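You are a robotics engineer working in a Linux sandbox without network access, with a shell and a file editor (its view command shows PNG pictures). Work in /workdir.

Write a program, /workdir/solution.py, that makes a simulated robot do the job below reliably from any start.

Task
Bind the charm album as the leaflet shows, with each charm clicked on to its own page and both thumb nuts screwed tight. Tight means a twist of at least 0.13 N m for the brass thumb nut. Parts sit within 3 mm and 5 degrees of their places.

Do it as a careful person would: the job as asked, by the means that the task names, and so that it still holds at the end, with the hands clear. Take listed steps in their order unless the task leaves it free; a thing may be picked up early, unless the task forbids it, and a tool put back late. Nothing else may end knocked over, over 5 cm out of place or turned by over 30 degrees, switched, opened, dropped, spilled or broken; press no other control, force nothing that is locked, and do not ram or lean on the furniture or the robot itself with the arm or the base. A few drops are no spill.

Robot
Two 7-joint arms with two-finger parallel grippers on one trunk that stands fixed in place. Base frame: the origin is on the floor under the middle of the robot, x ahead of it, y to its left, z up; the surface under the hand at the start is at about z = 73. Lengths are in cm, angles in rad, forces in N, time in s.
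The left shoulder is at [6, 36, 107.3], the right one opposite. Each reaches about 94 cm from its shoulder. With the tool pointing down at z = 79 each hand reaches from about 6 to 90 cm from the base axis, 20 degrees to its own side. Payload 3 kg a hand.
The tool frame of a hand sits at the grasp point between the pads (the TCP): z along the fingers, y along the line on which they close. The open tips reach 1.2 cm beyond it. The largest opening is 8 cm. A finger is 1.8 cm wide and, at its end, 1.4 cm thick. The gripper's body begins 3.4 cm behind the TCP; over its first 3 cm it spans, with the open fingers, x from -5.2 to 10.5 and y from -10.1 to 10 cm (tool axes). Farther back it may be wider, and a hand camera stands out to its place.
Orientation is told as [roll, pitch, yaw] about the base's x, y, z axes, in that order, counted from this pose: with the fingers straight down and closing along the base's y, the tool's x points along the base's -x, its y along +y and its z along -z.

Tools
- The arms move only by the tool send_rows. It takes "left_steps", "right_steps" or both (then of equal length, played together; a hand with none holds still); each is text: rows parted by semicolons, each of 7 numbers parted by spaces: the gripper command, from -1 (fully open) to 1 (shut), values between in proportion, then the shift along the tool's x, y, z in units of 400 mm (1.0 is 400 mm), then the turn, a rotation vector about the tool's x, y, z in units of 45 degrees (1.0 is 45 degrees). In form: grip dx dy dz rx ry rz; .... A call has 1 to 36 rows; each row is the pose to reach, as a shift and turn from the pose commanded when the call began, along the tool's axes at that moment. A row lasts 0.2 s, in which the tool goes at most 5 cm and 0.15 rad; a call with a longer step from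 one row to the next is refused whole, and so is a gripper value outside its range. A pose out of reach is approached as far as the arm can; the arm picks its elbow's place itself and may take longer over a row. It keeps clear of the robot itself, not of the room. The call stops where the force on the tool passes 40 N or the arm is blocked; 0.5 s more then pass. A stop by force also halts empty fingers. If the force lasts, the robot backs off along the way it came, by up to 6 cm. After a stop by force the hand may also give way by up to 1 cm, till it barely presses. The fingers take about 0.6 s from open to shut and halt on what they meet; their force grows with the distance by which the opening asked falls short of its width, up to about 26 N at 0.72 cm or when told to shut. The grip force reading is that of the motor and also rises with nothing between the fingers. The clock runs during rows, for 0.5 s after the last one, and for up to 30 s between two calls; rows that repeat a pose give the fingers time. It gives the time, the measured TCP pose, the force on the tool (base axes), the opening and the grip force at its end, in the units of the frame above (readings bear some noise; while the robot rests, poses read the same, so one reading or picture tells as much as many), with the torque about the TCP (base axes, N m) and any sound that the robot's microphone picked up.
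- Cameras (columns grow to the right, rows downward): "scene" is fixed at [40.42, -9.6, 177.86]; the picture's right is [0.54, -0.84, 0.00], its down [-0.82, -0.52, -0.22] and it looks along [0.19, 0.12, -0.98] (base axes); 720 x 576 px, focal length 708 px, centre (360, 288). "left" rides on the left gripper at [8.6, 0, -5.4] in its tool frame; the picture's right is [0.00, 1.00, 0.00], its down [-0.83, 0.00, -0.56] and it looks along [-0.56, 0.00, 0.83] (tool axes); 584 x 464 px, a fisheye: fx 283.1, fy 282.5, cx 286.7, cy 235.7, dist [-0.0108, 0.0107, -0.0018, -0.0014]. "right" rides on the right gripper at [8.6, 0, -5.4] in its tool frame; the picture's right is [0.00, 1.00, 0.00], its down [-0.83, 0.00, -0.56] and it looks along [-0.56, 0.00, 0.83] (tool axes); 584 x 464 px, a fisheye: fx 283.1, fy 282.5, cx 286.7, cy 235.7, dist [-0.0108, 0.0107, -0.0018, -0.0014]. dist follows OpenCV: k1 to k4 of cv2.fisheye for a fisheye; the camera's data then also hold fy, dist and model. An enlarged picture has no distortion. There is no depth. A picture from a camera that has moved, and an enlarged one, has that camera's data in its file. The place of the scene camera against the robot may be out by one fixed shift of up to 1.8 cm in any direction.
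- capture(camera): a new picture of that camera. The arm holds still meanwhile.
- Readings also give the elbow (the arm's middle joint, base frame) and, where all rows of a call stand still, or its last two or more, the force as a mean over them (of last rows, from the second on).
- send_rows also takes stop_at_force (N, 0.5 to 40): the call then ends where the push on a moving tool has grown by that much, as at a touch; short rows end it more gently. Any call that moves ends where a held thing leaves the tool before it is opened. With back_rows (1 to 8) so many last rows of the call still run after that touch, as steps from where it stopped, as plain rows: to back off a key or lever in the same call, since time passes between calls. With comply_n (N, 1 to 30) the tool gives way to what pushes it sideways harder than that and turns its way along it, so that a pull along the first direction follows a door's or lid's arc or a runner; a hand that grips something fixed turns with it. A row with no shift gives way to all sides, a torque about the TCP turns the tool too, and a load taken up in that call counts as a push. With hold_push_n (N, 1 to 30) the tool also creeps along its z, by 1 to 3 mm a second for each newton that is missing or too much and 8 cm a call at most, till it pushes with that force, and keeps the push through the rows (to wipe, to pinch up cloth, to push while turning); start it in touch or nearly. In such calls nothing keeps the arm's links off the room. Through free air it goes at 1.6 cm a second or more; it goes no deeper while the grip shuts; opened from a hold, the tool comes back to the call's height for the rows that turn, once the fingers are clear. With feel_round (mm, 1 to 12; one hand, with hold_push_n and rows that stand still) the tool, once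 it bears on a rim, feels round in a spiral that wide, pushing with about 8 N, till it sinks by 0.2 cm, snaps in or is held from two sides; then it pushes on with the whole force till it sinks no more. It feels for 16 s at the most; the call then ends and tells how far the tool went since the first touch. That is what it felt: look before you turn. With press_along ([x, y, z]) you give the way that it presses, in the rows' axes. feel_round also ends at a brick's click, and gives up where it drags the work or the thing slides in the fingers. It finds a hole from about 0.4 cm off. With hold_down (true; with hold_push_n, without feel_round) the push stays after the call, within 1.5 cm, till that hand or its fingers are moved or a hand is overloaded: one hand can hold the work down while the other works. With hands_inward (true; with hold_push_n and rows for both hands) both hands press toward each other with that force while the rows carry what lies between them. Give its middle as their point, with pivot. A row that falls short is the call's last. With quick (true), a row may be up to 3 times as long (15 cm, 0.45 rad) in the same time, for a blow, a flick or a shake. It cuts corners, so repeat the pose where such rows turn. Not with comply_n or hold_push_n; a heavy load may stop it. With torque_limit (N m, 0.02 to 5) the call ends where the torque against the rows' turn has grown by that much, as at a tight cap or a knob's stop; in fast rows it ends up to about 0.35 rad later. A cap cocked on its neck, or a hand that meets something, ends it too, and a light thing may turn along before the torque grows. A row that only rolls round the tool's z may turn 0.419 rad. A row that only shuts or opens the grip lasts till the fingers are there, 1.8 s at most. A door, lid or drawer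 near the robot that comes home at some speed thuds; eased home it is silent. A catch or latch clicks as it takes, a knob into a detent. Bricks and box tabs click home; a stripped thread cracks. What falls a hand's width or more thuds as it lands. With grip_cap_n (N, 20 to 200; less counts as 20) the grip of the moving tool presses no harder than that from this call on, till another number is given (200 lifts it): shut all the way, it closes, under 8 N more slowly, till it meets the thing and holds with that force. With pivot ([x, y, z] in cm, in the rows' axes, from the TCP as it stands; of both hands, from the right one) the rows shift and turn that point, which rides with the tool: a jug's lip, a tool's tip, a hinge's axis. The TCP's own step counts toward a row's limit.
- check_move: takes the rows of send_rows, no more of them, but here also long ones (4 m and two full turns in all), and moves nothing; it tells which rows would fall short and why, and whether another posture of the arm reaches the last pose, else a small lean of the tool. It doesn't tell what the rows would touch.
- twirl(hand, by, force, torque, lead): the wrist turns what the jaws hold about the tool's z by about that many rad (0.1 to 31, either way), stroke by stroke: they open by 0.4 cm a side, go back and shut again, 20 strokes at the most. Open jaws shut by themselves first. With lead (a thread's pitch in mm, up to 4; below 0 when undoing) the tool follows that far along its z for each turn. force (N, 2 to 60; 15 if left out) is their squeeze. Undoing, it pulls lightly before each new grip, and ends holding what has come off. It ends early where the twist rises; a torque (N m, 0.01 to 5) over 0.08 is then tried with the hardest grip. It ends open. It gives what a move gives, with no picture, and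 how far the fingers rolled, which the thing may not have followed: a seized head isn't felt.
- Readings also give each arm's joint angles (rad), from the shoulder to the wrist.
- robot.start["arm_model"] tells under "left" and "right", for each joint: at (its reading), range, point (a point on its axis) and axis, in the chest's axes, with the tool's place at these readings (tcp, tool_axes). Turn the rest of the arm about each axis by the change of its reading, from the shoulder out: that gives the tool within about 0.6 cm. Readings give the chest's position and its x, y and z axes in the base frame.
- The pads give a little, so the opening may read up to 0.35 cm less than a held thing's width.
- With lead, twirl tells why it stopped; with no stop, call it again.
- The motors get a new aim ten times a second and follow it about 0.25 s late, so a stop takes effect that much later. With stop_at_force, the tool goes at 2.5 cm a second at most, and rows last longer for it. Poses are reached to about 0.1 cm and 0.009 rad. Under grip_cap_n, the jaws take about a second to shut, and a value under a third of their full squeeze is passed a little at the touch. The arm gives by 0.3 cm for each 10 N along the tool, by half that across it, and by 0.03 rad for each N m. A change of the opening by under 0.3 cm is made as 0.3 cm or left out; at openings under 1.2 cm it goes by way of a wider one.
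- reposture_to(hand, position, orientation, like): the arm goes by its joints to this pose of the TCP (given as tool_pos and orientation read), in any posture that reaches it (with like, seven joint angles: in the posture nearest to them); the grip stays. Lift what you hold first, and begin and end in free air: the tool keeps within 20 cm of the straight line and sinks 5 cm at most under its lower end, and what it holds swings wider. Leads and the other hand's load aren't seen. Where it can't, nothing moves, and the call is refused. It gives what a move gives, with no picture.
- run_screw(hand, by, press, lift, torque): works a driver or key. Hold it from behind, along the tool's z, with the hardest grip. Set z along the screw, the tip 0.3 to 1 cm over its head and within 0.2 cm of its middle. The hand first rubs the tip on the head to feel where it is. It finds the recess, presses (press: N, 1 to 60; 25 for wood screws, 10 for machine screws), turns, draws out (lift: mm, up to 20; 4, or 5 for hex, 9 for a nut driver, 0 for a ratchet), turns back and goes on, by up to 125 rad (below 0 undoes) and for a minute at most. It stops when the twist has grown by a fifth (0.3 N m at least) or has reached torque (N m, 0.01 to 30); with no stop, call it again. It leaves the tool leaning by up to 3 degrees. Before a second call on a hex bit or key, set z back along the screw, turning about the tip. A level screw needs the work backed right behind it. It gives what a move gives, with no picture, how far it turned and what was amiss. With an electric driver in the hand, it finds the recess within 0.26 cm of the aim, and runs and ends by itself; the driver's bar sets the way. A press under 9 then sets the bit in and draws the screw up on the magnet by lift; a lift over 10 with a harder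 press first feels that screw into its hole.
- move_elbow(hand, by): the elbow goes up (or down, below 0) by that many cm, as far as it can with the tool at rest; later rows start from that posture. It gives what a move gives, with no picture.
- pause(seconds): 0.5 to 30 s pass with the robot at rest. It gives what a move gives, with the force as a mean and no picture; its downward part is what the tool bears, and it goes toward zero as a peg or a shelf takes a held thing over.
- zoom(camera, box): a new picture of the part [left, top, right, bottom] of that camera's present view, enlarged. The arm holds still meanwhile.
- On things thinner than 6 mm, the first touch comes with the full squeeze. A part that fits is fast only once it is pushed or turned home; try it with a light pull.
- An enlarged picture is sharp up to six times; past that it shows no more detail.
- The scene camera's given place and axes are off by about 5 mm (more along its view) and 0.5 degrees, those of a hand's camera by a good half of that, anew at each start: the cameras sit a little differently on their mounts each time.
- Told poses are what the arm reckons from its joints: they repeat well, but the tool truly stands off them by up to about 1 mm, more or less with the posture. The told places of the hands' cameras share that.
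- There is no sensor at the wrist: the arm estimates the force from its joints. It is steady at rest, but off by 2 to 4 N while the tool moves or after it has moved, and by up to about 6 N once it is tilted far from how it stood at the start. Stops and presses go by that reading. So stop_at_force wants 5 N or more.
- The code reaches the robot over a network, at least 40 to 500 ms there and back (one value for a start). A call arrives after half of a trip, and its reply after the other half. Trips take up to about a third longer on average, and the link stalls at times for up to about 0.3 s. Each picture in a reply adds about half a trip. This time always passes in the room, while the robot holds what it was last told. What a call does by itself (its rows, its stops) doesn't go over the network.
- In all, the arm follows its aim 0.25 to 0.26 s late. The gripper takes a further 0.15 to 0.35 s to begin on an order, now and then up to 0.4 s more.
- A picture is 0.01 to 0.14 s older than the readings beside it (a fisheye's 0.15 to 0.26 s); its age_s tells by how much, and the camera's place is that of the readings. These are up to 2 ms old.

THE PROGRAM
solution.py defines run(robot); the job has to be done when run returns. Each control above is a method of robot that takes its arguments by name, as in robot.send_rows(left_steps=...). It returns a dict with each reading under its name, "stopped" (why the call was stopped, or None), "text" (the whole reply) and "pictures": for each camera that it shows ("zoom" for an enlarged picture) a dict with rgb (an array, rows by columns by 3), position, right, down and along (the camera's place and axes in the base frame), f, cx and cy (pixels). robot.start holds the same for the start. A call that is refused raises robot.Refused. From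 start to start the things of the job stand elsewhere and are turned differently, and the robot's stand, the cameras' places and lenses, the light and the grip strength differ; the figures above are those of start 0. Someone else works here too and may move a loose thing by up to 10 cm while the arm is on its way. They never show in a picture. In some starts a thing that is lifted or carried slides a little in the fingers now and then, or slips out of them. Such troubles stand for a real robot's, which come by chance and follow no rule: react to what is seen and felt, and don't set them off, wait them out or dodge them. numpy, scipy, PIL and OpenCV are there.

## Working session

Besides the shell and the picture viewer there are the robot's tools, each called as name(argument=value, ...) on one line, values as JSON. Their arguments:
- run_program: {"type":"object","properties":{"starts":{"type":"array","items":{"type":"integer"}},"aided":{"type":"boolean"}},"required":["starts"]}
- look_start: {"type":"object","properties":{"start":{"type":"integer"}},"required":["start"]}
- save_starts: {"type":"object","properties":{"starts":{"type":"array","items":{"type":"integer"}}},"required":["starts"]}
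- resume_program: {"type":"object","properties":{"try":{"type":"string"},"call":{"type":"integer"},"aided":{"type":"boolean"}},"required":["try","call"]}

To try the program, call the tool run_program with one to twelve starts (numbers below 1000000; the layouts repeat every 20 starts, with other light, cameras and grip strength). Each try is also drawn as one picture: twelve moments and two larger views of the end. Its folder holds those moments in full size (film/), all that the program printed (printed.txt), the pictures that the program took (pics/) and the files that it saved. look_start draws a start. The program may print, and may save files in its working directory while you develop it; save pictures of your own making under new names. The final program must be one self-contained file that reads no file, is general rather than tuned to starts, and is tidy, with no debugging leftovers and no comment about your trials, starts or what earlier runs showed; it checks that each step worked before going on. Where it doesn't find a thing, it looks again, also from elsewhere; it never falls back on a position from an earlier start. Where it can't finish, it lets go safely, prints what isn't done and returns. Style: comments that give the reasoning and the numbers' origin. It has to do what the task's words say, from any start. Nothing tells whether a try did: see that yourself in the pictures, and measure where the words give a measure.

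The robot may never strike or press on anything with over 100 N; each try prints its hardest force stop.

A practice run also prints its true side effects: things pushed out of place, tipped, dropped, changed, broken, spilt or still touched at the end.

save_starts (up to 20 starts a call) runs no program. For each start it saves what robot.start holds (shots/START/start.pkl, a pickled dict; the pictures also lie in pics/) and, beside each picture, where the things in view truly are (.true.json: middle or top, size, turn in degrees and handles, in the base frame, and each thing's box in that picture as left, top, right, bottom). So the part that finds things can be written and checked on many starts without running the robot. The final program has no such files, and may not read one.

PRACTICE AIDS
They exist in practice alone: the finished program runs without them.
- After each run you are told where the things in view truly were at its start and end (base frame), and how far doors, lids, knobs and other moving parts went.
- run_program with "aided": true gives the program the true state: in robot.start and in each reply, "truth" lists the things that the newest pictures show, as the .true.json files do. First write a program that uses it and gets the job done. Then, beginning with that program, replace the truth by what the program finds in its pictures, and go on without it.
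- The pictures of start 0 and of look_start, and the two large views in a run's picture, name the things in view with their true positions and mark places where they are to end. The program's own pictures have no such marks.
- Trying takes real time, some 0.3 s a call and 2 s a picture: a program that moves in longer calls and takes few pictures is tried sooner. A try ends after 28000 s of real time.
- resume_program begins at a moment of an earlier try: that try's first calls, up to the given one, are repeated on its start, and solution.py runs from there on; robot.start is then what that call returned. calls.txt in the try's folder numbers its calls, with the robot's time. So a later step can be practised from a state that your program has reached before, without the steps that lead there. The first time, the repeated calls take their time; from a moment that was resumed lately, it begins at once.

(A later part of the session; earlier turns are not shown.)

run_program(starts=[10], aided=true)

```text
start 10: the program ran to its end; ended at 272 s after 166 calls; force stops 0; side effects: alb strip is still touched; picture: runs/013_start10/film.png
truly, at the start (base frame, cm): spine strip middle [70.5, 33.1, 74.5], turned -70.0 degrees; blue tag page middle [74.0, -18.0, 75.5], turned -90.0 degrees; spine strip middle [59.4, 8.3, 74.5], turned 15.0 degrees; yellow tag page middle [64.5, 22.0, 75.5], turned -90.0 degrees; spine strip middle [51.3, 27.3, 74.5], turned -91.0 degrees; green tag page middle [55.0, -18.0, 75.5], turned -90.0 degrees; spine strip middle [76.9, -4.0, 74.5], turned -16.0 degrees; pink tag page middle [74.0, 22.0, 75.5], turned -90.0 degrees; spine strip middle [49.9, 5.4, 74.5], turned 180.0 degrees; black album cover middle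 [64.5, -18.0, 75.5], turned -90.0 degrees; gold ring charm middle [76.2, 9.4, 74.5], turned -112.0 degrees; purple flower charm middle [70.7, -26.4, 74.5], turned -170.0 degrees; white hexagon charm middle [76.7, 34.5, 74.5], turned -60.0 degrees; teal sun charm middle [76.9, 41.5, 74.5], turned -1.0 degrees; red cog charm middle [59.0, -35.4, 74.5], turned -97.0 degrees; brass thumb nut middle [49.4, -5.3, 74.6], turned -158.0 degrees
truly, at the end (base frame, cm): spine strip middle [70.5, 33.1, 74.5], turned -70.0 degrees; blue tag page middle [74.0, -18.0, 75.5], turned -90.0 degrees; spine strip middle [59.4, 8.3, 74.5], turned 15.0 degrees; yellow tag page middle [64.5, 22.0, 75.5], turned -90.0 degrees; spine strip middle [66.1, 7.3, 82.7], turned -90.0 degrees; green tag page middle [55.0, -18.0, 75.5], turned -90.0 degrees; spine strip middle [76.9, -4.0, 74.5], turned -16.0 degrees; pink tag page middle [74.0, 22.0, 75.5], turned -90.0 degrees; spine strip middle [49.9, 5.4, 74.5], turned 180.0 degrees; black album cover middle [64.5, -18.0, 75.5], turned -90.0 degrees; gold ring charm middle [76.2, 9.4, 74.5], turned -112.0 degrees; purple flower charm middle [70.7, -26.4, 74.5], turned -171.0 degrees; white hexagon charm middle [76.7, 34.5, 74.5], turned -61.0 degrees; red cog charm middle [59.0, -35.4, 74.5], turned -97.0 degrees; brass thumb nut middle [49.4, -5.3, 74.6], turned -158.0 degrees; brass thumb nut middle [47.6, 16.4, 73.5], turned 11.0 degrees
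08  0.02 -0.09] F [-0.6 -0.1 -1.1] True
d007 held spine strip 1.0 [-0.02  0.01  0.83] [ 0.    0.   -0.   -0.02  0.   -0.05] 5.75
d008 posts 0.9 [66.15  7.32 74.68] -90.2
OFF (-0.07, 0) err [ 0.01 -0.   -0.02] end [-0.01 -0.02 -2.1 ] F [0.1 0.4 2.7] False
d009 held spine strip 1.0 [-0.02  0.01  0.83] [-0.   -0.    0.    0.03  0.02  0.05] 5.75
d010 posts 0.95 [66.15  7.3  74.73] -90.18
OFF (0, 0.07) err [ 0.   -0.02 -0.01] end [-0.01 -0.07 -0.91] F [-1.   1.9  1.3] True
d011 held spine strip 1.0 [-0.02  0.01  0.83] [ 0.    0.   -0.   -0.02 -0.02 -0.04] 5.75
d012 posts 0.95 [66.16  7.31 74.72] -90.34
OFF (0, -0.07) err [-0.02 -0.   -0.03] end [-0.06  0.03 -0.03] F [-1.1  1.   0.9] True
d013 held spine strip 1.0 [-0.02  0.01  0.83] [ 0.   -0.   -0.    0.03 -0.03  0.04] 5.75
d014 posts 0.82 [66.15  7.28 74.73] -90.17
OFF (0.13, 0) err [ 0.01 -0.01  0.04] end [-0.01 -0.03  0.01] F [0.4 0.1 1.7] True
d015 held spine strip 1.0 [-0.02  0.01  0.83] [-0.   -0.    0.   -0.03  0.02 -0.04] 5.75
d016 posts 0.95 [66.15  7.29 74.71] -90.17
OFF (-0.13, 0) err [-0.02 -0.02  0.02] end [ 0.07 -0.05 -0.91] F [-0.2 -0.8  1.4] True
d017 held spine strip 0.99 [-0.02  0.01  0.83] [-0.   -0.   -0.    0.01  0.02  0.01] 5.75
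d018 posts 0.74 [66.12  7.28 74.71] -89.93
OFF (0, 0.13) err [-0.02  0.01 -0.02] end [-0.03  0.03 -1.97] F [ 0.5 -0.1  1.6] False
d019 held spine strip 1.0 [-0.02  0.01  0.83] [ 0.    0.   -0.    0.02 -0.02  0.02] 5.75
d020 posts 0.94 [66.18  7.35 74.71] -90.09
OFF (0, -0.13) err [-0.02  0.01 -0.02] end [0.01 0.02 0.04] F [ 0.2 -0.2  1.1] True
d021 held spine strip 1.0 [-0.02  0.01  0.83] [ 0.    0.    0.   -0.09 -0.02 -0.05] 5.75
d022 posts 0.92 [66.16  7.34 74.73] -90.14
OFF (0, 0) err [0.01 0.04 0.  ] end [-0.03  0.05 -2.05] F [ 0.4 -0.1  1.9] False
d023 held spine strip 1.0 [-0.02  0.01  0.83] [-0.   -0.    0.   -0.03 -0.   -0.04] 5.75
d024 posts 0.82 [66.18  7.31 74.69] -90.13
OFF (0.2, 0) err [-0.01 -0.01  0.  ] end [ 0.02 -0.06  0.05] F [-0.4  0.3  2. ] True
d025 held spine strip 1.0 [-0.02  0.01  0.82] [-0.   -0.    0.01 -0.17 -0.   -0.08] 5.75
d026 posts 0.9 [66.17  7.31 74.71] -90.14
OFF (0, 0.2) err [0.05 0.03 0.  ] end [0.02 0.04 0.04] F [0.4 1.3 1. ] True
d027 held spine strip 1.0 [-0.02  0.01  0.82] [ 0.    0.    0.    0.01 -0.06  0.01] 5.75
d028 posts 0.88 [66.15  7.31 74.73] -90.14
OFF (0, 0) err [0.07 0.06 0.01] end [ 0.07  0.02 -0.02] F [-0.3  0.1  2.2] True
d029 held spine strip 1.0 [-0.02  0.01  0.82] [ 0.   -0.   -0.    0.02 -0.    0.02] 5.75
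```

```bash
cd /workdir && grep -v held runs/013_start10/printed.txt | head -24
```

```text
 calibrated left 0.98 1.0 [64.51 22.02 75.19] [ 0.12 -0.21  0.4   0.    0.    0.01]
d001 sight spine strip 0.03 [51.35 27.17 74.5 ]
the spine strip isn't where it was
d002 sight spine strip 1.0 [56.23 33.74 74.52]
 grasp spine strip left 7.21 5.8 0.7 [-87.34 -39.77] 0.0 [0.  0.  0.9]
 down None [ 0.04 -0.08  0.04 -0.01  0.   -0.  ] [0.7 1.5 2. ]
 shut 5.75 [1.1 1.4 1.8]
d004 posts 0.84 [66.11  7.31 74.72] -90.02
OFF (0, 0) err [0.01 0.03 0.02] end [-0.04  0.   -1.97] F [-1.6  0.1  0.2] False
d006 posts 0.94 [66.15  7.32 74.74] -90.24
OFF (0.07, 0) err [-0.04  0.05 -0.03] end [-0.08  0.02 -0.09] F [-0.6 -0.1 -1.1] True
d008 posts 0.9 [66.15  7.32 74.68] -90.2
OFF (-0.07, 0) err [ 0.01 -0.   -0.02] end [-0.01 -0.02 -2.1 ] F [0.1 0.4 2.7] False
d010 posts 0.95 [66.15  7.3  74.73] -90.18
OFF (0, 0.07) err [ 0.   -0.02 -0.01] end [-0.01 -0.07 -0.91] F [-1.   1.9  1.3] True
d012 posts 0.95 [66.16  7.31 74.72] -90.34
OFF (0, -0.07) err [-0.02 -0.   -0.03] end [-0.06  0.03 -0.03] F [-1.1  1.   0.9] True
d014 posts 0.82 [66.15  7.28 74.73] -90.17
OFF (0.13, 0) err [ 0.01 -0.01  0.04] end [-0.01 -0.03  0.01] F [0.4 0.1 1.7] True
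d016 posts 0.95 [66.15  7.29 74.71] -90.17
OFF (-0.13, 0) err [-0.02 -0.02  0.02] end [ 0.07 -0.05 -0.91] F [-0.2 -0.8  1.4] True
d018 posts 0.74 [66.12  7.28 74.71] -89.93
OFF (0, 0.13) err [-0.02  0.01 -0.02] end [-0.03  0.03 -1.97] F [ 0.5 -0.1  1.6] False
d020 posts 0.94 [66.18  7.35 74.71] -90.09
```

```bash
cd /workdir && for d in runs/006* runs/007* runs/01*; do echo $d $(stat -c %y $d/solution.py | cut -c12-19) $(stat -c %y $d/film.png | cut -c12-19) $(tail -1 $d/calls.txt) pics=$(ls $d/pics/*.png 2>/dev/null| wc -l); done; ls -l --time-style=full-iso runs/013_start10/ | awk '{print $7,$9}' | grep jpg | cut -c1-8,19- | tr '\n' ' '; ls -l --time-style=full-iso runs/013_start10/pics | awk '{print $7,$9}' | grep png | cut -c1-8,19- | head -20 | tr '\n' ' '
```

```text
runs/006_start0 18:48:03 00:00:00 42 56.9 s zoom pics=25
runs/006_start11 18:47:19 00:00:00 42 50.1 s zoom pics=25
runs/006_start13 18:48:39 00:00:00 54 78.7 s zoom pics=31
runs/006_start14 18:47:19 00:00:00 46 48.4 s zoom pics=27
runs/006_start15 18:48:01 00:00:00 50 49.9 s zoom pics=29
runs/006_start2 18:47:20 00:00:00 46 45.4 s zoom pics=27
runs/006_start3 18:48:41 00:00:00 42 45.0 s zoom pics=25
runs/006_start4 18:47:19 00:00:00 46 45.5 s zoom pics=27
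runs/006_start5 18:48:01 00:00:00 42 46.7 s zoom pics=25
runs/006_start7 18:48:03 00:00:00 42 48.8 s zoom pics=25
runs/007_start10 18:58:26 00:00:00 69 117.2 s zoom pics=25
runs/010_start10 19:24:42 00:00:00 123 228.9 s zoom pics=36
runs/011_start10 19:33:41 00:00:00 71 130.3 s zoom pics=25
runs/012_start10 19:39:14 00:00:00 105 299.3 s send_rows pics=3
runs/013_start10 19:47:32 00:00:00 166 271.3 s zoom pics=53
19:48:17 d001_sight.jpg 19:48:31 d002_sight.jpg 19:49:04 d003_held.jpg 19:49:28 d004_posts.jpg 19:50:06 d005_held.jpg 19:50:26 d006_posts.jpg 19:51:09 d007_held.jpg 19:51:25 d008_posts.jpg 19:51:55 d009_held.jpg 19:52:14 d010_posts.jpg 19:52:49 d011_held.jpg 19:53:08 d012_posts.jpg 19:53:47 d013_held.jpg 19:54:07 d014_posts.jpg 19:54:38 d015_held.jpg 19:54:57 d016_posts.jpg 19:55:33 d017_held.jpg 19:55:47 d018_posts.jpg 19:56:09 d019_held.jpg 19:56:23 d020_posts.jpg 19:56:58 d021_held.jpg 19:57:15 d022_posts.jpg 19:57:59 d023_held.jpg 19:58:17 d024_posts.jpg 19:58:53 d025_held.jpg 19:59:08 d026_posts.jpg 19:59:42 d027_held.jpg 20:00:00 d028_posts.jpg 20:00:35 d029_held.jpg 00:00:00 000_left.png 00:00:00 000_right.png 00:00:00 000_scene.png 00:00:00 004_zoom.png 00:00:00 006_zoom.png 00:00:00 009_zoom.png 00:00:00 010_zoom.png 00:00:00 011_zoom.png 00:00:00 014_zoom.png 00:00:00 015_left.png 00:00:00 016_right.png 00:00:00 017_scene.png 00:00:00 019_zoom.png 00:00:00 031_zoom.png 00:00:00 034_zoom.png 00:00:00 036_zoom.png 00:00:00 045_zoom.png 00:00:00 048_zoom.png 00:00:00 051_zoom.png 00:00:00 061_zoom.png 
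```

```bash
cd /workdir && ls && wc -l src/* exp/* dev/*.py && cat mk.sh
```

```text
base.py
dev
exp
mk.sh
mont.py
pics
runs
shots
show.py
solution.py
src
start0
v
  208 src/s1_geometry.py
  249 src/s2_vision.py
  184 src/s3_hands.py
  106 src/s4_bench.py
  124 src/s5_plan.py
  181 src/s7_job.py
   33 exp/dbg.py
   17 exp/e1.py
   53 exp/e2.py
   23 exp/e3.py
   21 exp/e4.py
   37 dev/c1.py
   60 dev/c2.py
   13 dev/c3.py
   15 dev/c4.py
   26 dev/c5.py
   30 dev/c6.py
   67 dev/collect1.py
   13 dev/g0.py
   33 dev/g1.py
   21 dev/g2.py
    9 dev/h1.py
   15 dev/lib.py
   26 dev/m0.py
    9 dev/m1.py
   13 dev/mont.py
   49 dev/p1.py
   53 dev/vis0.py
 1688 total
#!/bin/sh
# usage: mk.sh [extra files]  -> solution.py
cat src/s[0-9]_*.py "$@" > solution.py && python3 -c "import ast;ast.parse(open('solution.py').read())"
```

```bash
cd /workdir && cat src/s1_geometry.py src/s2_vision.py
```

```text
from collections import namedtuple
from functools import lru_cache

import cv2
import numpy as np
from numpy.linalg import inv, norm
from scipy.optimize import least_squares
from scipy.spatial.transform import Rotation

UP = np.array([0.0, 0.0, 1.0])


class Trouble(Exception):
    """A step did not work; the text says which and how."""


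# --------------------------------------------------------------------------- poses (4 x 4, cm)

def pose(position=(0, 0, 0), rotation=None):
    result = np.eye(4)
    result[:3, 3] = position
    if rotation is not None:
        result[:3, :3] = rotation
    return result


def turn(axis, degrees):
    return pose(rotation=Rotation.from_euler(axis, degrees, degrees=True).as_matrix())


def twist(six):
    """The pose of a shift (cm) and a rotation vector (rad)."""
    return pose(six[:3], Rotation.from_rotvec(six[3:]).as_matrix())


def untwist(frame):
    return np.r_[frame[:3, 3], Rotation.from_matrix(frame[:3, :3]).as_rotvec()]


def apply(frame, points):
    return np.asarray(points, float) @ frame[:3, :3].T + frame[:3, 3]


def raised(frame, height):
    return pose(UP * height) @ frame


def apart(a, b):
    """Distance (cm) and angle (degrees) between two poses."""
    six = untwist(inv(a) @ b)
    return norm(six[:3]), np.degrees(norm(six[3:]))


def tilt(frame):
    """Degrees between the frame's z and the vertical, whichever way up."""
    return np.degrees(np.arccos(min(1.0, abs(frame[2, 2]))))


def heading(frame):
    return np.degrees(np.arctan2(frame[1, 0], frame[0, 0]))


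def wrap(angle, period=360.0):
    return (angle + period / 2) % period - period / 2


def grid(*axes):
    return np.stack(np.meshgrid(*axes, indexing="ij"), -1).reshape(-1, len(axes)).astype(float)


def span(reach, step):
    count = int(round(reach / step))
    return np.arange(-count, count + 1) * step


# --------------------------------------------------------------------------- shapes

def polar(radii, degrees):
    angles = np.radians(degrees)
    return np.c_[np.cos(angles), np.sin(angles)] * np.reshape(radii, (-1, 1))


def toothed(count, profile):
    """An outline that repeats a profile of (degrees, radius) corners count times."""
    angles, radii = np.array(profile, float).T
    return np.vstack([polar(radii, angles + k * 360 / count) for k in range(count)])


def along_outline(corners, spacing):
    """Points along a closed outline, clear of its corners, and their tangents."""
    points, tangents = [], []
    for a, b in zip(corners, np.roll(corners, -1, 0)):
        count = max(1, round(norm(b - a) / spacing))
        points.append(a + np.outer((np.arange(count) + 0.5) / count, b - a))
        tangents.append(np.tile((b - a) / norm(b - a), (count, 1)))
    return np.vstack(points), np.vstack(tangents)


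def circle(centre, radius, count=16):
    """A clockwise ring, so that as a hole it has the material on its left like an outline."""
    angles = -np.arange(count) * 360 / count
    return centre + polar(radius, angles), polar(1, angles - 90)


def at_height(flat, height=0.0):
    return np.c_[flat, np.full(len(flat), height)]


class Plate:
    """A flat part: an outline with round holes, given a thickness. The origin is its middle.

    It looks the same after a turn by period degrees (0: any), and turned over about its x. A pinch is a
    line through two opposite walls: its direction in degrees and how far it passes from the middle.
    """

    def __init__(self, corners, thick, holes, bore, period, pinches, spacing=0.2):
        self.corners, self.thick, self.period = np.array(corners, float), thick, period
        self.holes, self.pinches = np.array(holes, float), pinches
        self.radius = norm(self.corners, axis=1).max()
        rim = along_outline(self.corners, spacing)
        rings = [circle(hole, bore) for hole in self.holes]
        self.points = np.vstack([rim[0]] + [ring[0] for ring in rings])
        self.tangents = np.vstack([rim[1]] + [ring[1] for ring in rings])
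        self.on_rim = np.arange(len(self.points)) < len(rim[0])
        self.solid = np.vstack([at_height(np.vstack([self.corners, rim[0]]), z) for z in (thick / 2, -thick / 2)])

    def box(self):
        return np.r_[np.abs(self.corners).max(0), self.thick / 2]

    def edges(self, eyes):
        """Points and tangents of both faces' edges, and which of them each eye (n x 3) sees."""
        outward = self.tangents[:, ::-1] * [1, -1]
        rays = eyes[:, None, :2] - self.points
        # The far face's rim shows where the wall turns to the eye by 15 degrees or more.
        wall = ((rays * outward).sum(2) > 0.25 * norm(rays, axis=2)) & self.on_rim
        half = self.thick / 2
        seen = np.hstack([wall | (side * eyes[:, 2:] > half) for side in (1, -1)])
        points = np.vstack([at_height(self.points, half), at_height(self.points, -half)])
        return points, np.vstack([at_height(self.tangents)] * 2), seen


# All sizes were measured in enlarged pictures. Pages, strips and the album share their axes: x runs
# from the spine to the tag hole, z is up.
SPINE_X, POST_Y, PIN_X = -5.3, 2.0, 2.4
POST_RADIUS, POST_TIP_RADIUS, POST_HEIGHT = 0.25, 0.15, 6.35
PIN_HEIGHT = 0.65
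PAGE = Plate([(-6.2, -2.9), (4.7, -2.9), (6.2, -1.4), (6.2, 1.4), (4.7, 2.9), (-6.2, 2.9)], 0.3,
             [(SPINE_X, -POST_Y), (SPINE_X, POST_Y), (5.3, 0)], 0.3, 360, grid([90], span(3, 1)), 0.3)
STRIP = Plate([(-0.9, -2.9), (0.9, -2.9), (0.9, 2.9), (-0.9, 2.9)], 0.8,
              [(0, -POST_Y), (0, POST_Y)], 0.3, 180, [(90, 0), *grid([0], span(2.1, 0.7))])
ANY_WAY = grid(np.arange(0, 180, 15), [0])
NUT = Plate(toothed(40, [(0, 0.88)]), 1.1, [(0, 0)], 0.28, 0, ANY_WAY)


def charm(count, profile, period, pinches=ANY_WAY):
    return Plate(toothed(count, profile), 0.8, [(0, 0)], 0.29, period, pinches)


RING = charm(40, [(0, 1.2)], 0)
FLOWER = charm(6, [(0, 1.3), (7.5, 1.28), (15, 1.22), (22.5, 1.13), (30, 1.02), (37.5, 1.13),
                   (45, 1.22), (52.5, 1.28)], 60)
HEXAGON = charm(6, [(0, 1.35)], 60, grid([30, 90, 150], [0]))
SUN = charm(12, [(0, 1.4), (15, 1.05)], 30)
COG = charm(10, [(-11.25, 1.1), (-4.75, 1.4), (4.75, 1.4), (11.25, 1.1)], 36)


class Posts:
    """The two posts from a height up, with the back cover's edges while it lies bare."""

    radius, period = 8.0, 360

    def __init__(self, height=0.0):
        self.height = height

    def edges(self, eyes):
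        points, tangents = [], []
        if self.height == 0:
            flat = np.abs(PAGE.points[:, 0] - SPINE_X) > 0.31
            points, tangents = [at_height(PAGE.points[flat])], [at_height(PAGE.tangents[flat])]
        heights = np.linspace(self.height + 0.1, POST_HEIGHT - 0.25, 20)
        for foot in PAGE.holes[:2]:
            ray = eyes[:, :2].mean(0) - foot
            for side in (1, -1):
                flank = foot + side * POST_RADIUS * ray[::-1] * [1, -1] / norm(ray)
                points.append(np.c_[np.tile(flank, (len(heights), 1)), heights])
                tangents.append(np.tile(UP, (len(heights), 1)))
            ring, ring_tangents = circle(foot, POST_TIP_RADIUS)
            points.append(at_height(ring, POST_HEIGHT))
            tangents.append(at_height(ring_tangents))
        points = np.vstack(points)
        return points, np.vstack(tangents), np.ones((len(eyes), len(points)), bool)


class Lines:
    """Straight edges, each given by its two ends, that show from any side."""

    period = 360

    def __init__(self, ends, spacing):
        points, tangents = [], []
        for a, b in np.array(ends, float):
            count = max(1, round(norm(b - a) / spacing))
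            points.append(a + np.outer((np.arange(count) + 0.5) / count, b - a))
            tangents.append(np.tile((b - a) / norm(b - a), (count, 1)))
        self.points, self.tangents = np.vstack(points), np.vstack(tangents)

    def edges(self, eyes):
        return self.points, self.tangents, np.ones((len(eyes), len(self.points)), bool)


# --------------------------------------------------------------------------- pictures and edge fits

def camera_pose(picture):
    axes = np.array([picture["right"], picture["down"], picture["along"]], float).T
    return pose(picture["position"], Rotation.from_matrix(axes).as_matrix())


def pixels(lens, points):
    """Where points, given in the camera's frame, fall in its picture."""
    flat = points[..., :2] / np.maximum(points[..., 2:], 1e-3)
    if "dist" in lens:
        off = np.maximum(norm(points[..., :2], axis=-1, keepdims=True), 1e-9)
        angle = np.arctan2(off, points[..., 2:])
        bent = angle * (1 + sum(k * angle ** (2 * i + 2) for i, k in enumerate(lens["dist"])))
        flat = points[..., :2] / off * bent
    return flat * [lens["f"], lens.get("fy", lens["f"])] + [lens["cx"] - 0.5, lens["cy"] - 0.5]


def sample(image, places):
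    return cv2.remap(image, places.astype(np.float32), None, cv2.INTER_LINEAR,
                     borderMode=cv2.BORDER_REPLICATE)


def behind_box(eye, points, frame, half):
    """Which points a box (its pose and half sizes) hides from the eye."""
    start, ends = apply(inv(frame), eye), apply(inv(frame), points)
    rays = ends - start
    rays[np.abs(rays) < 1e-9] = 1e-9
    a, b = (-np.asarray(half) - start) / rays, (np.asarray(half) - start) / rays
    enter, leave = np.minimum(a, b).max(-1), np.maximum(a, b).min(-1)
    return (enter < leave) & (enter < 1) & (leave > 0)


class View:
    """A picture, its camera's pose, and the boxes (fingers, a held part) that are in the way."""

    def __init__(self, picture, camera, screens=()):
        self.picture, self.camera, self.screens = picture, camera, list(screens)
        self.rgb = picture["rgb"]
        self.cache = {}

    def project(self, points):
        return pixels(self.picture, apply(inv(self.camera), points))

    def shows(self, points, border=3):
        places = self.project(points)
        seen = ((places > border) & (places < np.array(self.rgb.shape[1::-1]) - border)).all(-1)
        for frame, half in self.screens:
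            seen &= ~behind_box(self.camera[:3, 3], points, frame, half)
        return seen

    def scale(self, point):
        """Pixels to the cm at that point."""
        return self.picture["f"] / max(apply(inv(self.camera), point)[2], 1.0)

    def blurred(self, sigma):
        sigma = round(max(sigma, 0.75) * 4) / 4
        if sigma not in self.cache:
            self.cache[sigma] = cv2.GaussianBlur(self.rgb.astype(np.float32), (0, 0), sigma)
        return self.cache[sigma], sigma

    def nearness(self, shrink):
        """For 8 directions, how near (0 to 100) each place of the shrunk picture is to such an edge."""
        if ("near", shrink) not in self.cache:
            # Edges are traced at twice the size, so that a hole's or a tooth's still come apart.
            fine = min(1.0, 2 * shrink)
            small = cv2.resize(self.rgb.astype(np.float32), None, fx=fine, fy=fine,
                               interpolation=cv2.INTER_AREA)
            small = cv2.GaussianBlur(small, (0, 0), 0.8)
            dx, dy = cv2.Sobel(small, cv2.CV_32F, 1, 0), cv2.Sobel(small, cv2.CV_32F, 0, 1)
            best = (dx ** 2 + dy ** 2).argmax(2)[..., None]
            dx, dy = (np.take_along_axis(d, best, 2)[..., 0] for d in (dx, dy))
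            edge = cv2.Canny(dx.astype(np.int16), dy.astype(np.int16), 16, 32, L2gradient=True) > 0
            direction = np.degrees(np.arctan2(dx, -dy))
            maps = []
            for k in range(8):
                such = edge & (np.abs(wrap(direction - k * 22.5, 180)) < 22.5)
                away = cv2.distanceTransform((~such).astype(np.uint8), cv2.DIST_L2, 3)
                near = np.clip(1 - away * shrink / fine / 2.5, 0, 1) * 100
                maps.append(cv2.resize(near, None, fx=shrink / fine, fy=shrink / fine,
                                       interpolation=cv2.INTER_AREA).astype(np.uint8))
            self.cache["near", shrink] = np.array(maps)
        return self.cache["near", shrink]

    def trace(self, points, tangents, reach):
        """Seeks an edge within reach (cm) across each tangent.

        Gives the normal (camera frame) of the plane through the camera and the edge found, so that
        its product with a point is the miss in cm, and whether there was an edge at all.
        """
        places = self.project(points)
        along = self.project(points + 0.01 * tangents) - places
        along /= norm(along, axis=1, keepdims=True) + 1e-12
        across = along[:, ::-1] * [1, -1]
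        width = max(2.5, reach * self.scale(points.mean(0)))
        image, sigma = self.blurred(width / 8)
        offsets = np.linspace(-width, width, 25)
        step = offsets[1] - offsets[0]
        line = places[:, None] + across[:, None] * offsets[:, None]
        slope = np.zeros((len(points), len(offsets), 3), np.float32)
        for aside in (-1, 0, 1):
            there = line + aside * sigma * along[:, None]
            slope += sample(image, there + sigma * across[:, None])
            slope -= sample(image, there - sigma * across[:, None])
        slope = norm(slope, axis=2) / 3
        before, middle, after = slope[:, :-2], slope[:, 1:-1], slope[:, 2:]
        # A change under 6 grey levels is grain or the soft edge of a shadow.
        peak = (middle > before) & (middle >= after) & (middle > 6)
        liking = peak * np.sqrt(middle) * np.exp(-1.5 * (offsets[1:-1] / width) ** 2)
        pick = np.arange(len(points)), liking.argmax(1)
        bend = np.minimum(before[pick] - 2 * middle[pick] + after[pick], -1e-6)
        shift = offsets[1:-1][pick[1]] + step * (before[pick] - after[pick]) / (2 * bend)
        found = peak.any(1)
        edge = places + across * np.where(found, shift, 0)[:, None]
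        flat = (edge - [self.picture["cx"] - 0.5, self.picture["cy"] - 0.5]) / self.picture["f"]
        planes = np.c_[across, -(across * flat).sum(1)]
        return planes / norm(planes, axis=1, keepdims=True), found


def visible_edges(shape, frame, view):
    """The shape's edge points and tangents (its own frame) that the view shows."""
    points, tangents, seen = shape.edges(apply(inv(frame), view.camera[:3, 3])[None])
    seen = seen[0] & view.shows(apply(frame, points))
    return points[seen], tangents[seen]


def search(shape, views, frames, shifts, step, keep):
    """Tries every pose with every shift on a grid of step cm, and gives the best unlike ones."""
    frames = np.array(frames)
    middle = frames[:, :3, 3].mean(0)
    total = np.zeros((len(frames), len(shifts)), np.float32)
    for view in views:
        shrink = min(1.0, round(1 / (step * view.scale(middle)), 2))
        moves = np.rint((view.project(middle + shifts) - view.project(middle)) * shrink).astype(int)
        wide = np.abs(moves).max()
        maps = np.pad(view.nearness(shrink), ((0, 1), (wide, wide), (wide, wide)))
        windows = np.lib.stride_tricks.sliding_window_view(maps, (2 * wide + 1,) * 2, (1, 2))
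        eyes = np.einsum("hji,hj->hi", frames[:, :3, :3], view.camera[:3, 3] - frames[:, :3, 3])
        points, tangents, seen = shape.edges(eyes)
        sums = np.zeros((len(frames), 2 * wide + 1, 2 * wide + 1), np.uint16)
        counts = np.zeros(len(frames))
        for i in np.flatnonzero(seen.any(0)):
            point = frames[:, :3, :3] @ points[i] + frames[:, :3, 3]
            place = view.project(point)
            along = view.project(point + 0.01 * frames[:, :3, :3] @ tangents[i]) - place
            direction = np.rint(np.arctan2(along[:, 1], along[:, 0]) * 8 / np.pi).astype(int) % 8
            u, v = np.clip(np.rint((place + 0.5) * shrink - 0.5).astype(int), 0,
                           np.array(windows.shape[2:0:-1]) - 1).T
            shown = seen[:, i] & view.shows(point)
            sums += windows[np.where(shown, direction, 8), v, u]
            counts += shown
        # Each point costs 35, so a pose gains by explaining more edge, not by showing more of it.
        total += sums[:, moves[:, 1] + wide, moves[:, 0] + wide] - 35 * counts[:, None]
    best = total.argmax(1)
    found = []
    for h in np.argsort(-total.max(1))[:40 * keep]:
        frame = pose(shifts[best[h]]) @ frames[h]
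        if all(apart(frame, other)[0] > 3 * step or twisted(shape, frame, other) > 14
               for other in found):
            found.append(frame)
        if len(found) == keep:
            break
    return found


def twisted(shape, a, b):
    """Degrees by which two poses of a shape differ, not counting what looks the same."""
    between = inv(a) @ b
    spin = abs(wrap(heading(between), shape.period)) if shape.period else 0.0
    return max(tilt(between), spin)


def refine(shape, views, frame, doubt, reaches, expected=None):
    """Draws a pose to the edges in the views; doubt (6 sigmas) ties it to the expected pose.

    Gives the pose and the share of its visible edge that lies on an edge in the pictures.
    """
    expected = frame if expected is None else expected
    share = 0.0
    for reach in reaches:
        seen = []
        for view in views:
            points, tangents = visible_edges(shape, frame, view)
            if len(points):
                planes, found = view.trace(apply(frame, points), tangents @ frame[:3, :3].T, reach)
                slack = max(reach / 3, 0.8 / view.scale(frame[:3, 3]))
                seen.append((points, planes @ view.camera[:3, :3].T, view.camera[:3, 3], found, slack))
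        if sum(len(entry[0]) for entry in seen) < 20:
            return frame, 0.0
        for _ in range(3):
            matrix = np.diag(1 / np.square(doubt))
            pull = -matrix @ untwist(inv(expected) @ frame)
            hits = []
            for points, planes, eye, found, slack in seen:
                miss = ((apply(frame, points) - eye) * planes).sum(1)
                local = planes @ frame[:3, :3]
                slopes = np.c_[local, np.cross(points, local)]
                weight = found / (1 + (miss / slack) ** 2) ** 2 / (3 * slack) ** 2
                matrix = matrix + slopes.T @ (slopes * weight[:, None])
                pull = pull - slopes.T @ (weight * miss)
                hits.append(found & (np.abs(miss) < 1.2 * slack))
            frame = frame @ twist(np.linalg.solve(matrix, pull))
        share = float(np.concatenate(hits).mean())
    return frame, share


REACHES = (0.2, 0.15, 0.1, 0.07, 0.045, 0.045)
LOOSE = np.array([1.0, 1.0, 1.0, 0.5, 0.5, 0.5])
LEVEL = np.array([1.0, 1.0, 0.15, 0.004, 0.004, 0.5])
STILL = np.zeros((1, 3))


def locate(shape, views, frames, shifts, doubt, step=0.1, keep=3, guess=None):
    """The best fit, and its share, from the best of the poses and shifts tried and from a guess."""
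    starts = ([] if guess is None else [guess]) + search(shape, views, frames, shifts, step, keep)
    return max((refine(shape, views, frame, doubt, REACHES) for frame in starts), key=lambda fit: fit[1])


def held_fit(shape, view, tool, load):
    """Fits a held part, which may have slid along the pads, pivoted between them or, if round, spun."""
    pivot = pose((0, 0, load[2, 3]))
    loads = [pivot @ turn("y", angle) @ inv(pivot) @ load for angle in span(15, 2.5 if shape is PAGE else 7.5)]
    if shape.period and len(shape.holes) == 1:
        loads = [one @ turn("z", yaw) for one in loads for yaw in span(shape.period / 2, 6)]
    # So near the camera a shift changes the whole look, so each is tried as a pose of its own.
    frames = [tool @ pose(shift) @ one for shift in grid(span(0.9, 0.15), [0], span(0.45, 0.15)) for one in loads]
    frame, share = locate(shape, [view], frames, STILL, np.array([0.3, 0.3, 0.2, 0.1, 0.1, 0.3]), 0.08, 4,
                          tool @ load)
    return inv(tool) @ frame, share


def spins(shape, frame):
    """The pose turned about its own z in steps that move the rim by 0.3 cm at most."""
    if not shape.period:
        return [frame]
    count = int(np.ceil(np.radians(shape.period) * shape.radius / 0.3)) + 1
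    return [frame @ turn("z", shape.period * k / count) for k in range(count)]


def any_way_up(shape, position):
    """Poses with the part's axis anywhere from upright to level, some 10 degrees apart."""
    frames = []
    for lean in range(0, 91, 10):
        count = max(1, round(36 * np.sin(np.radians(lean))))
        for way in np.arange(count) * 360 / count:
            frames += spins(shape, pose(position) @ turn("z", way) @ turn("y", lean))
    return frames
```

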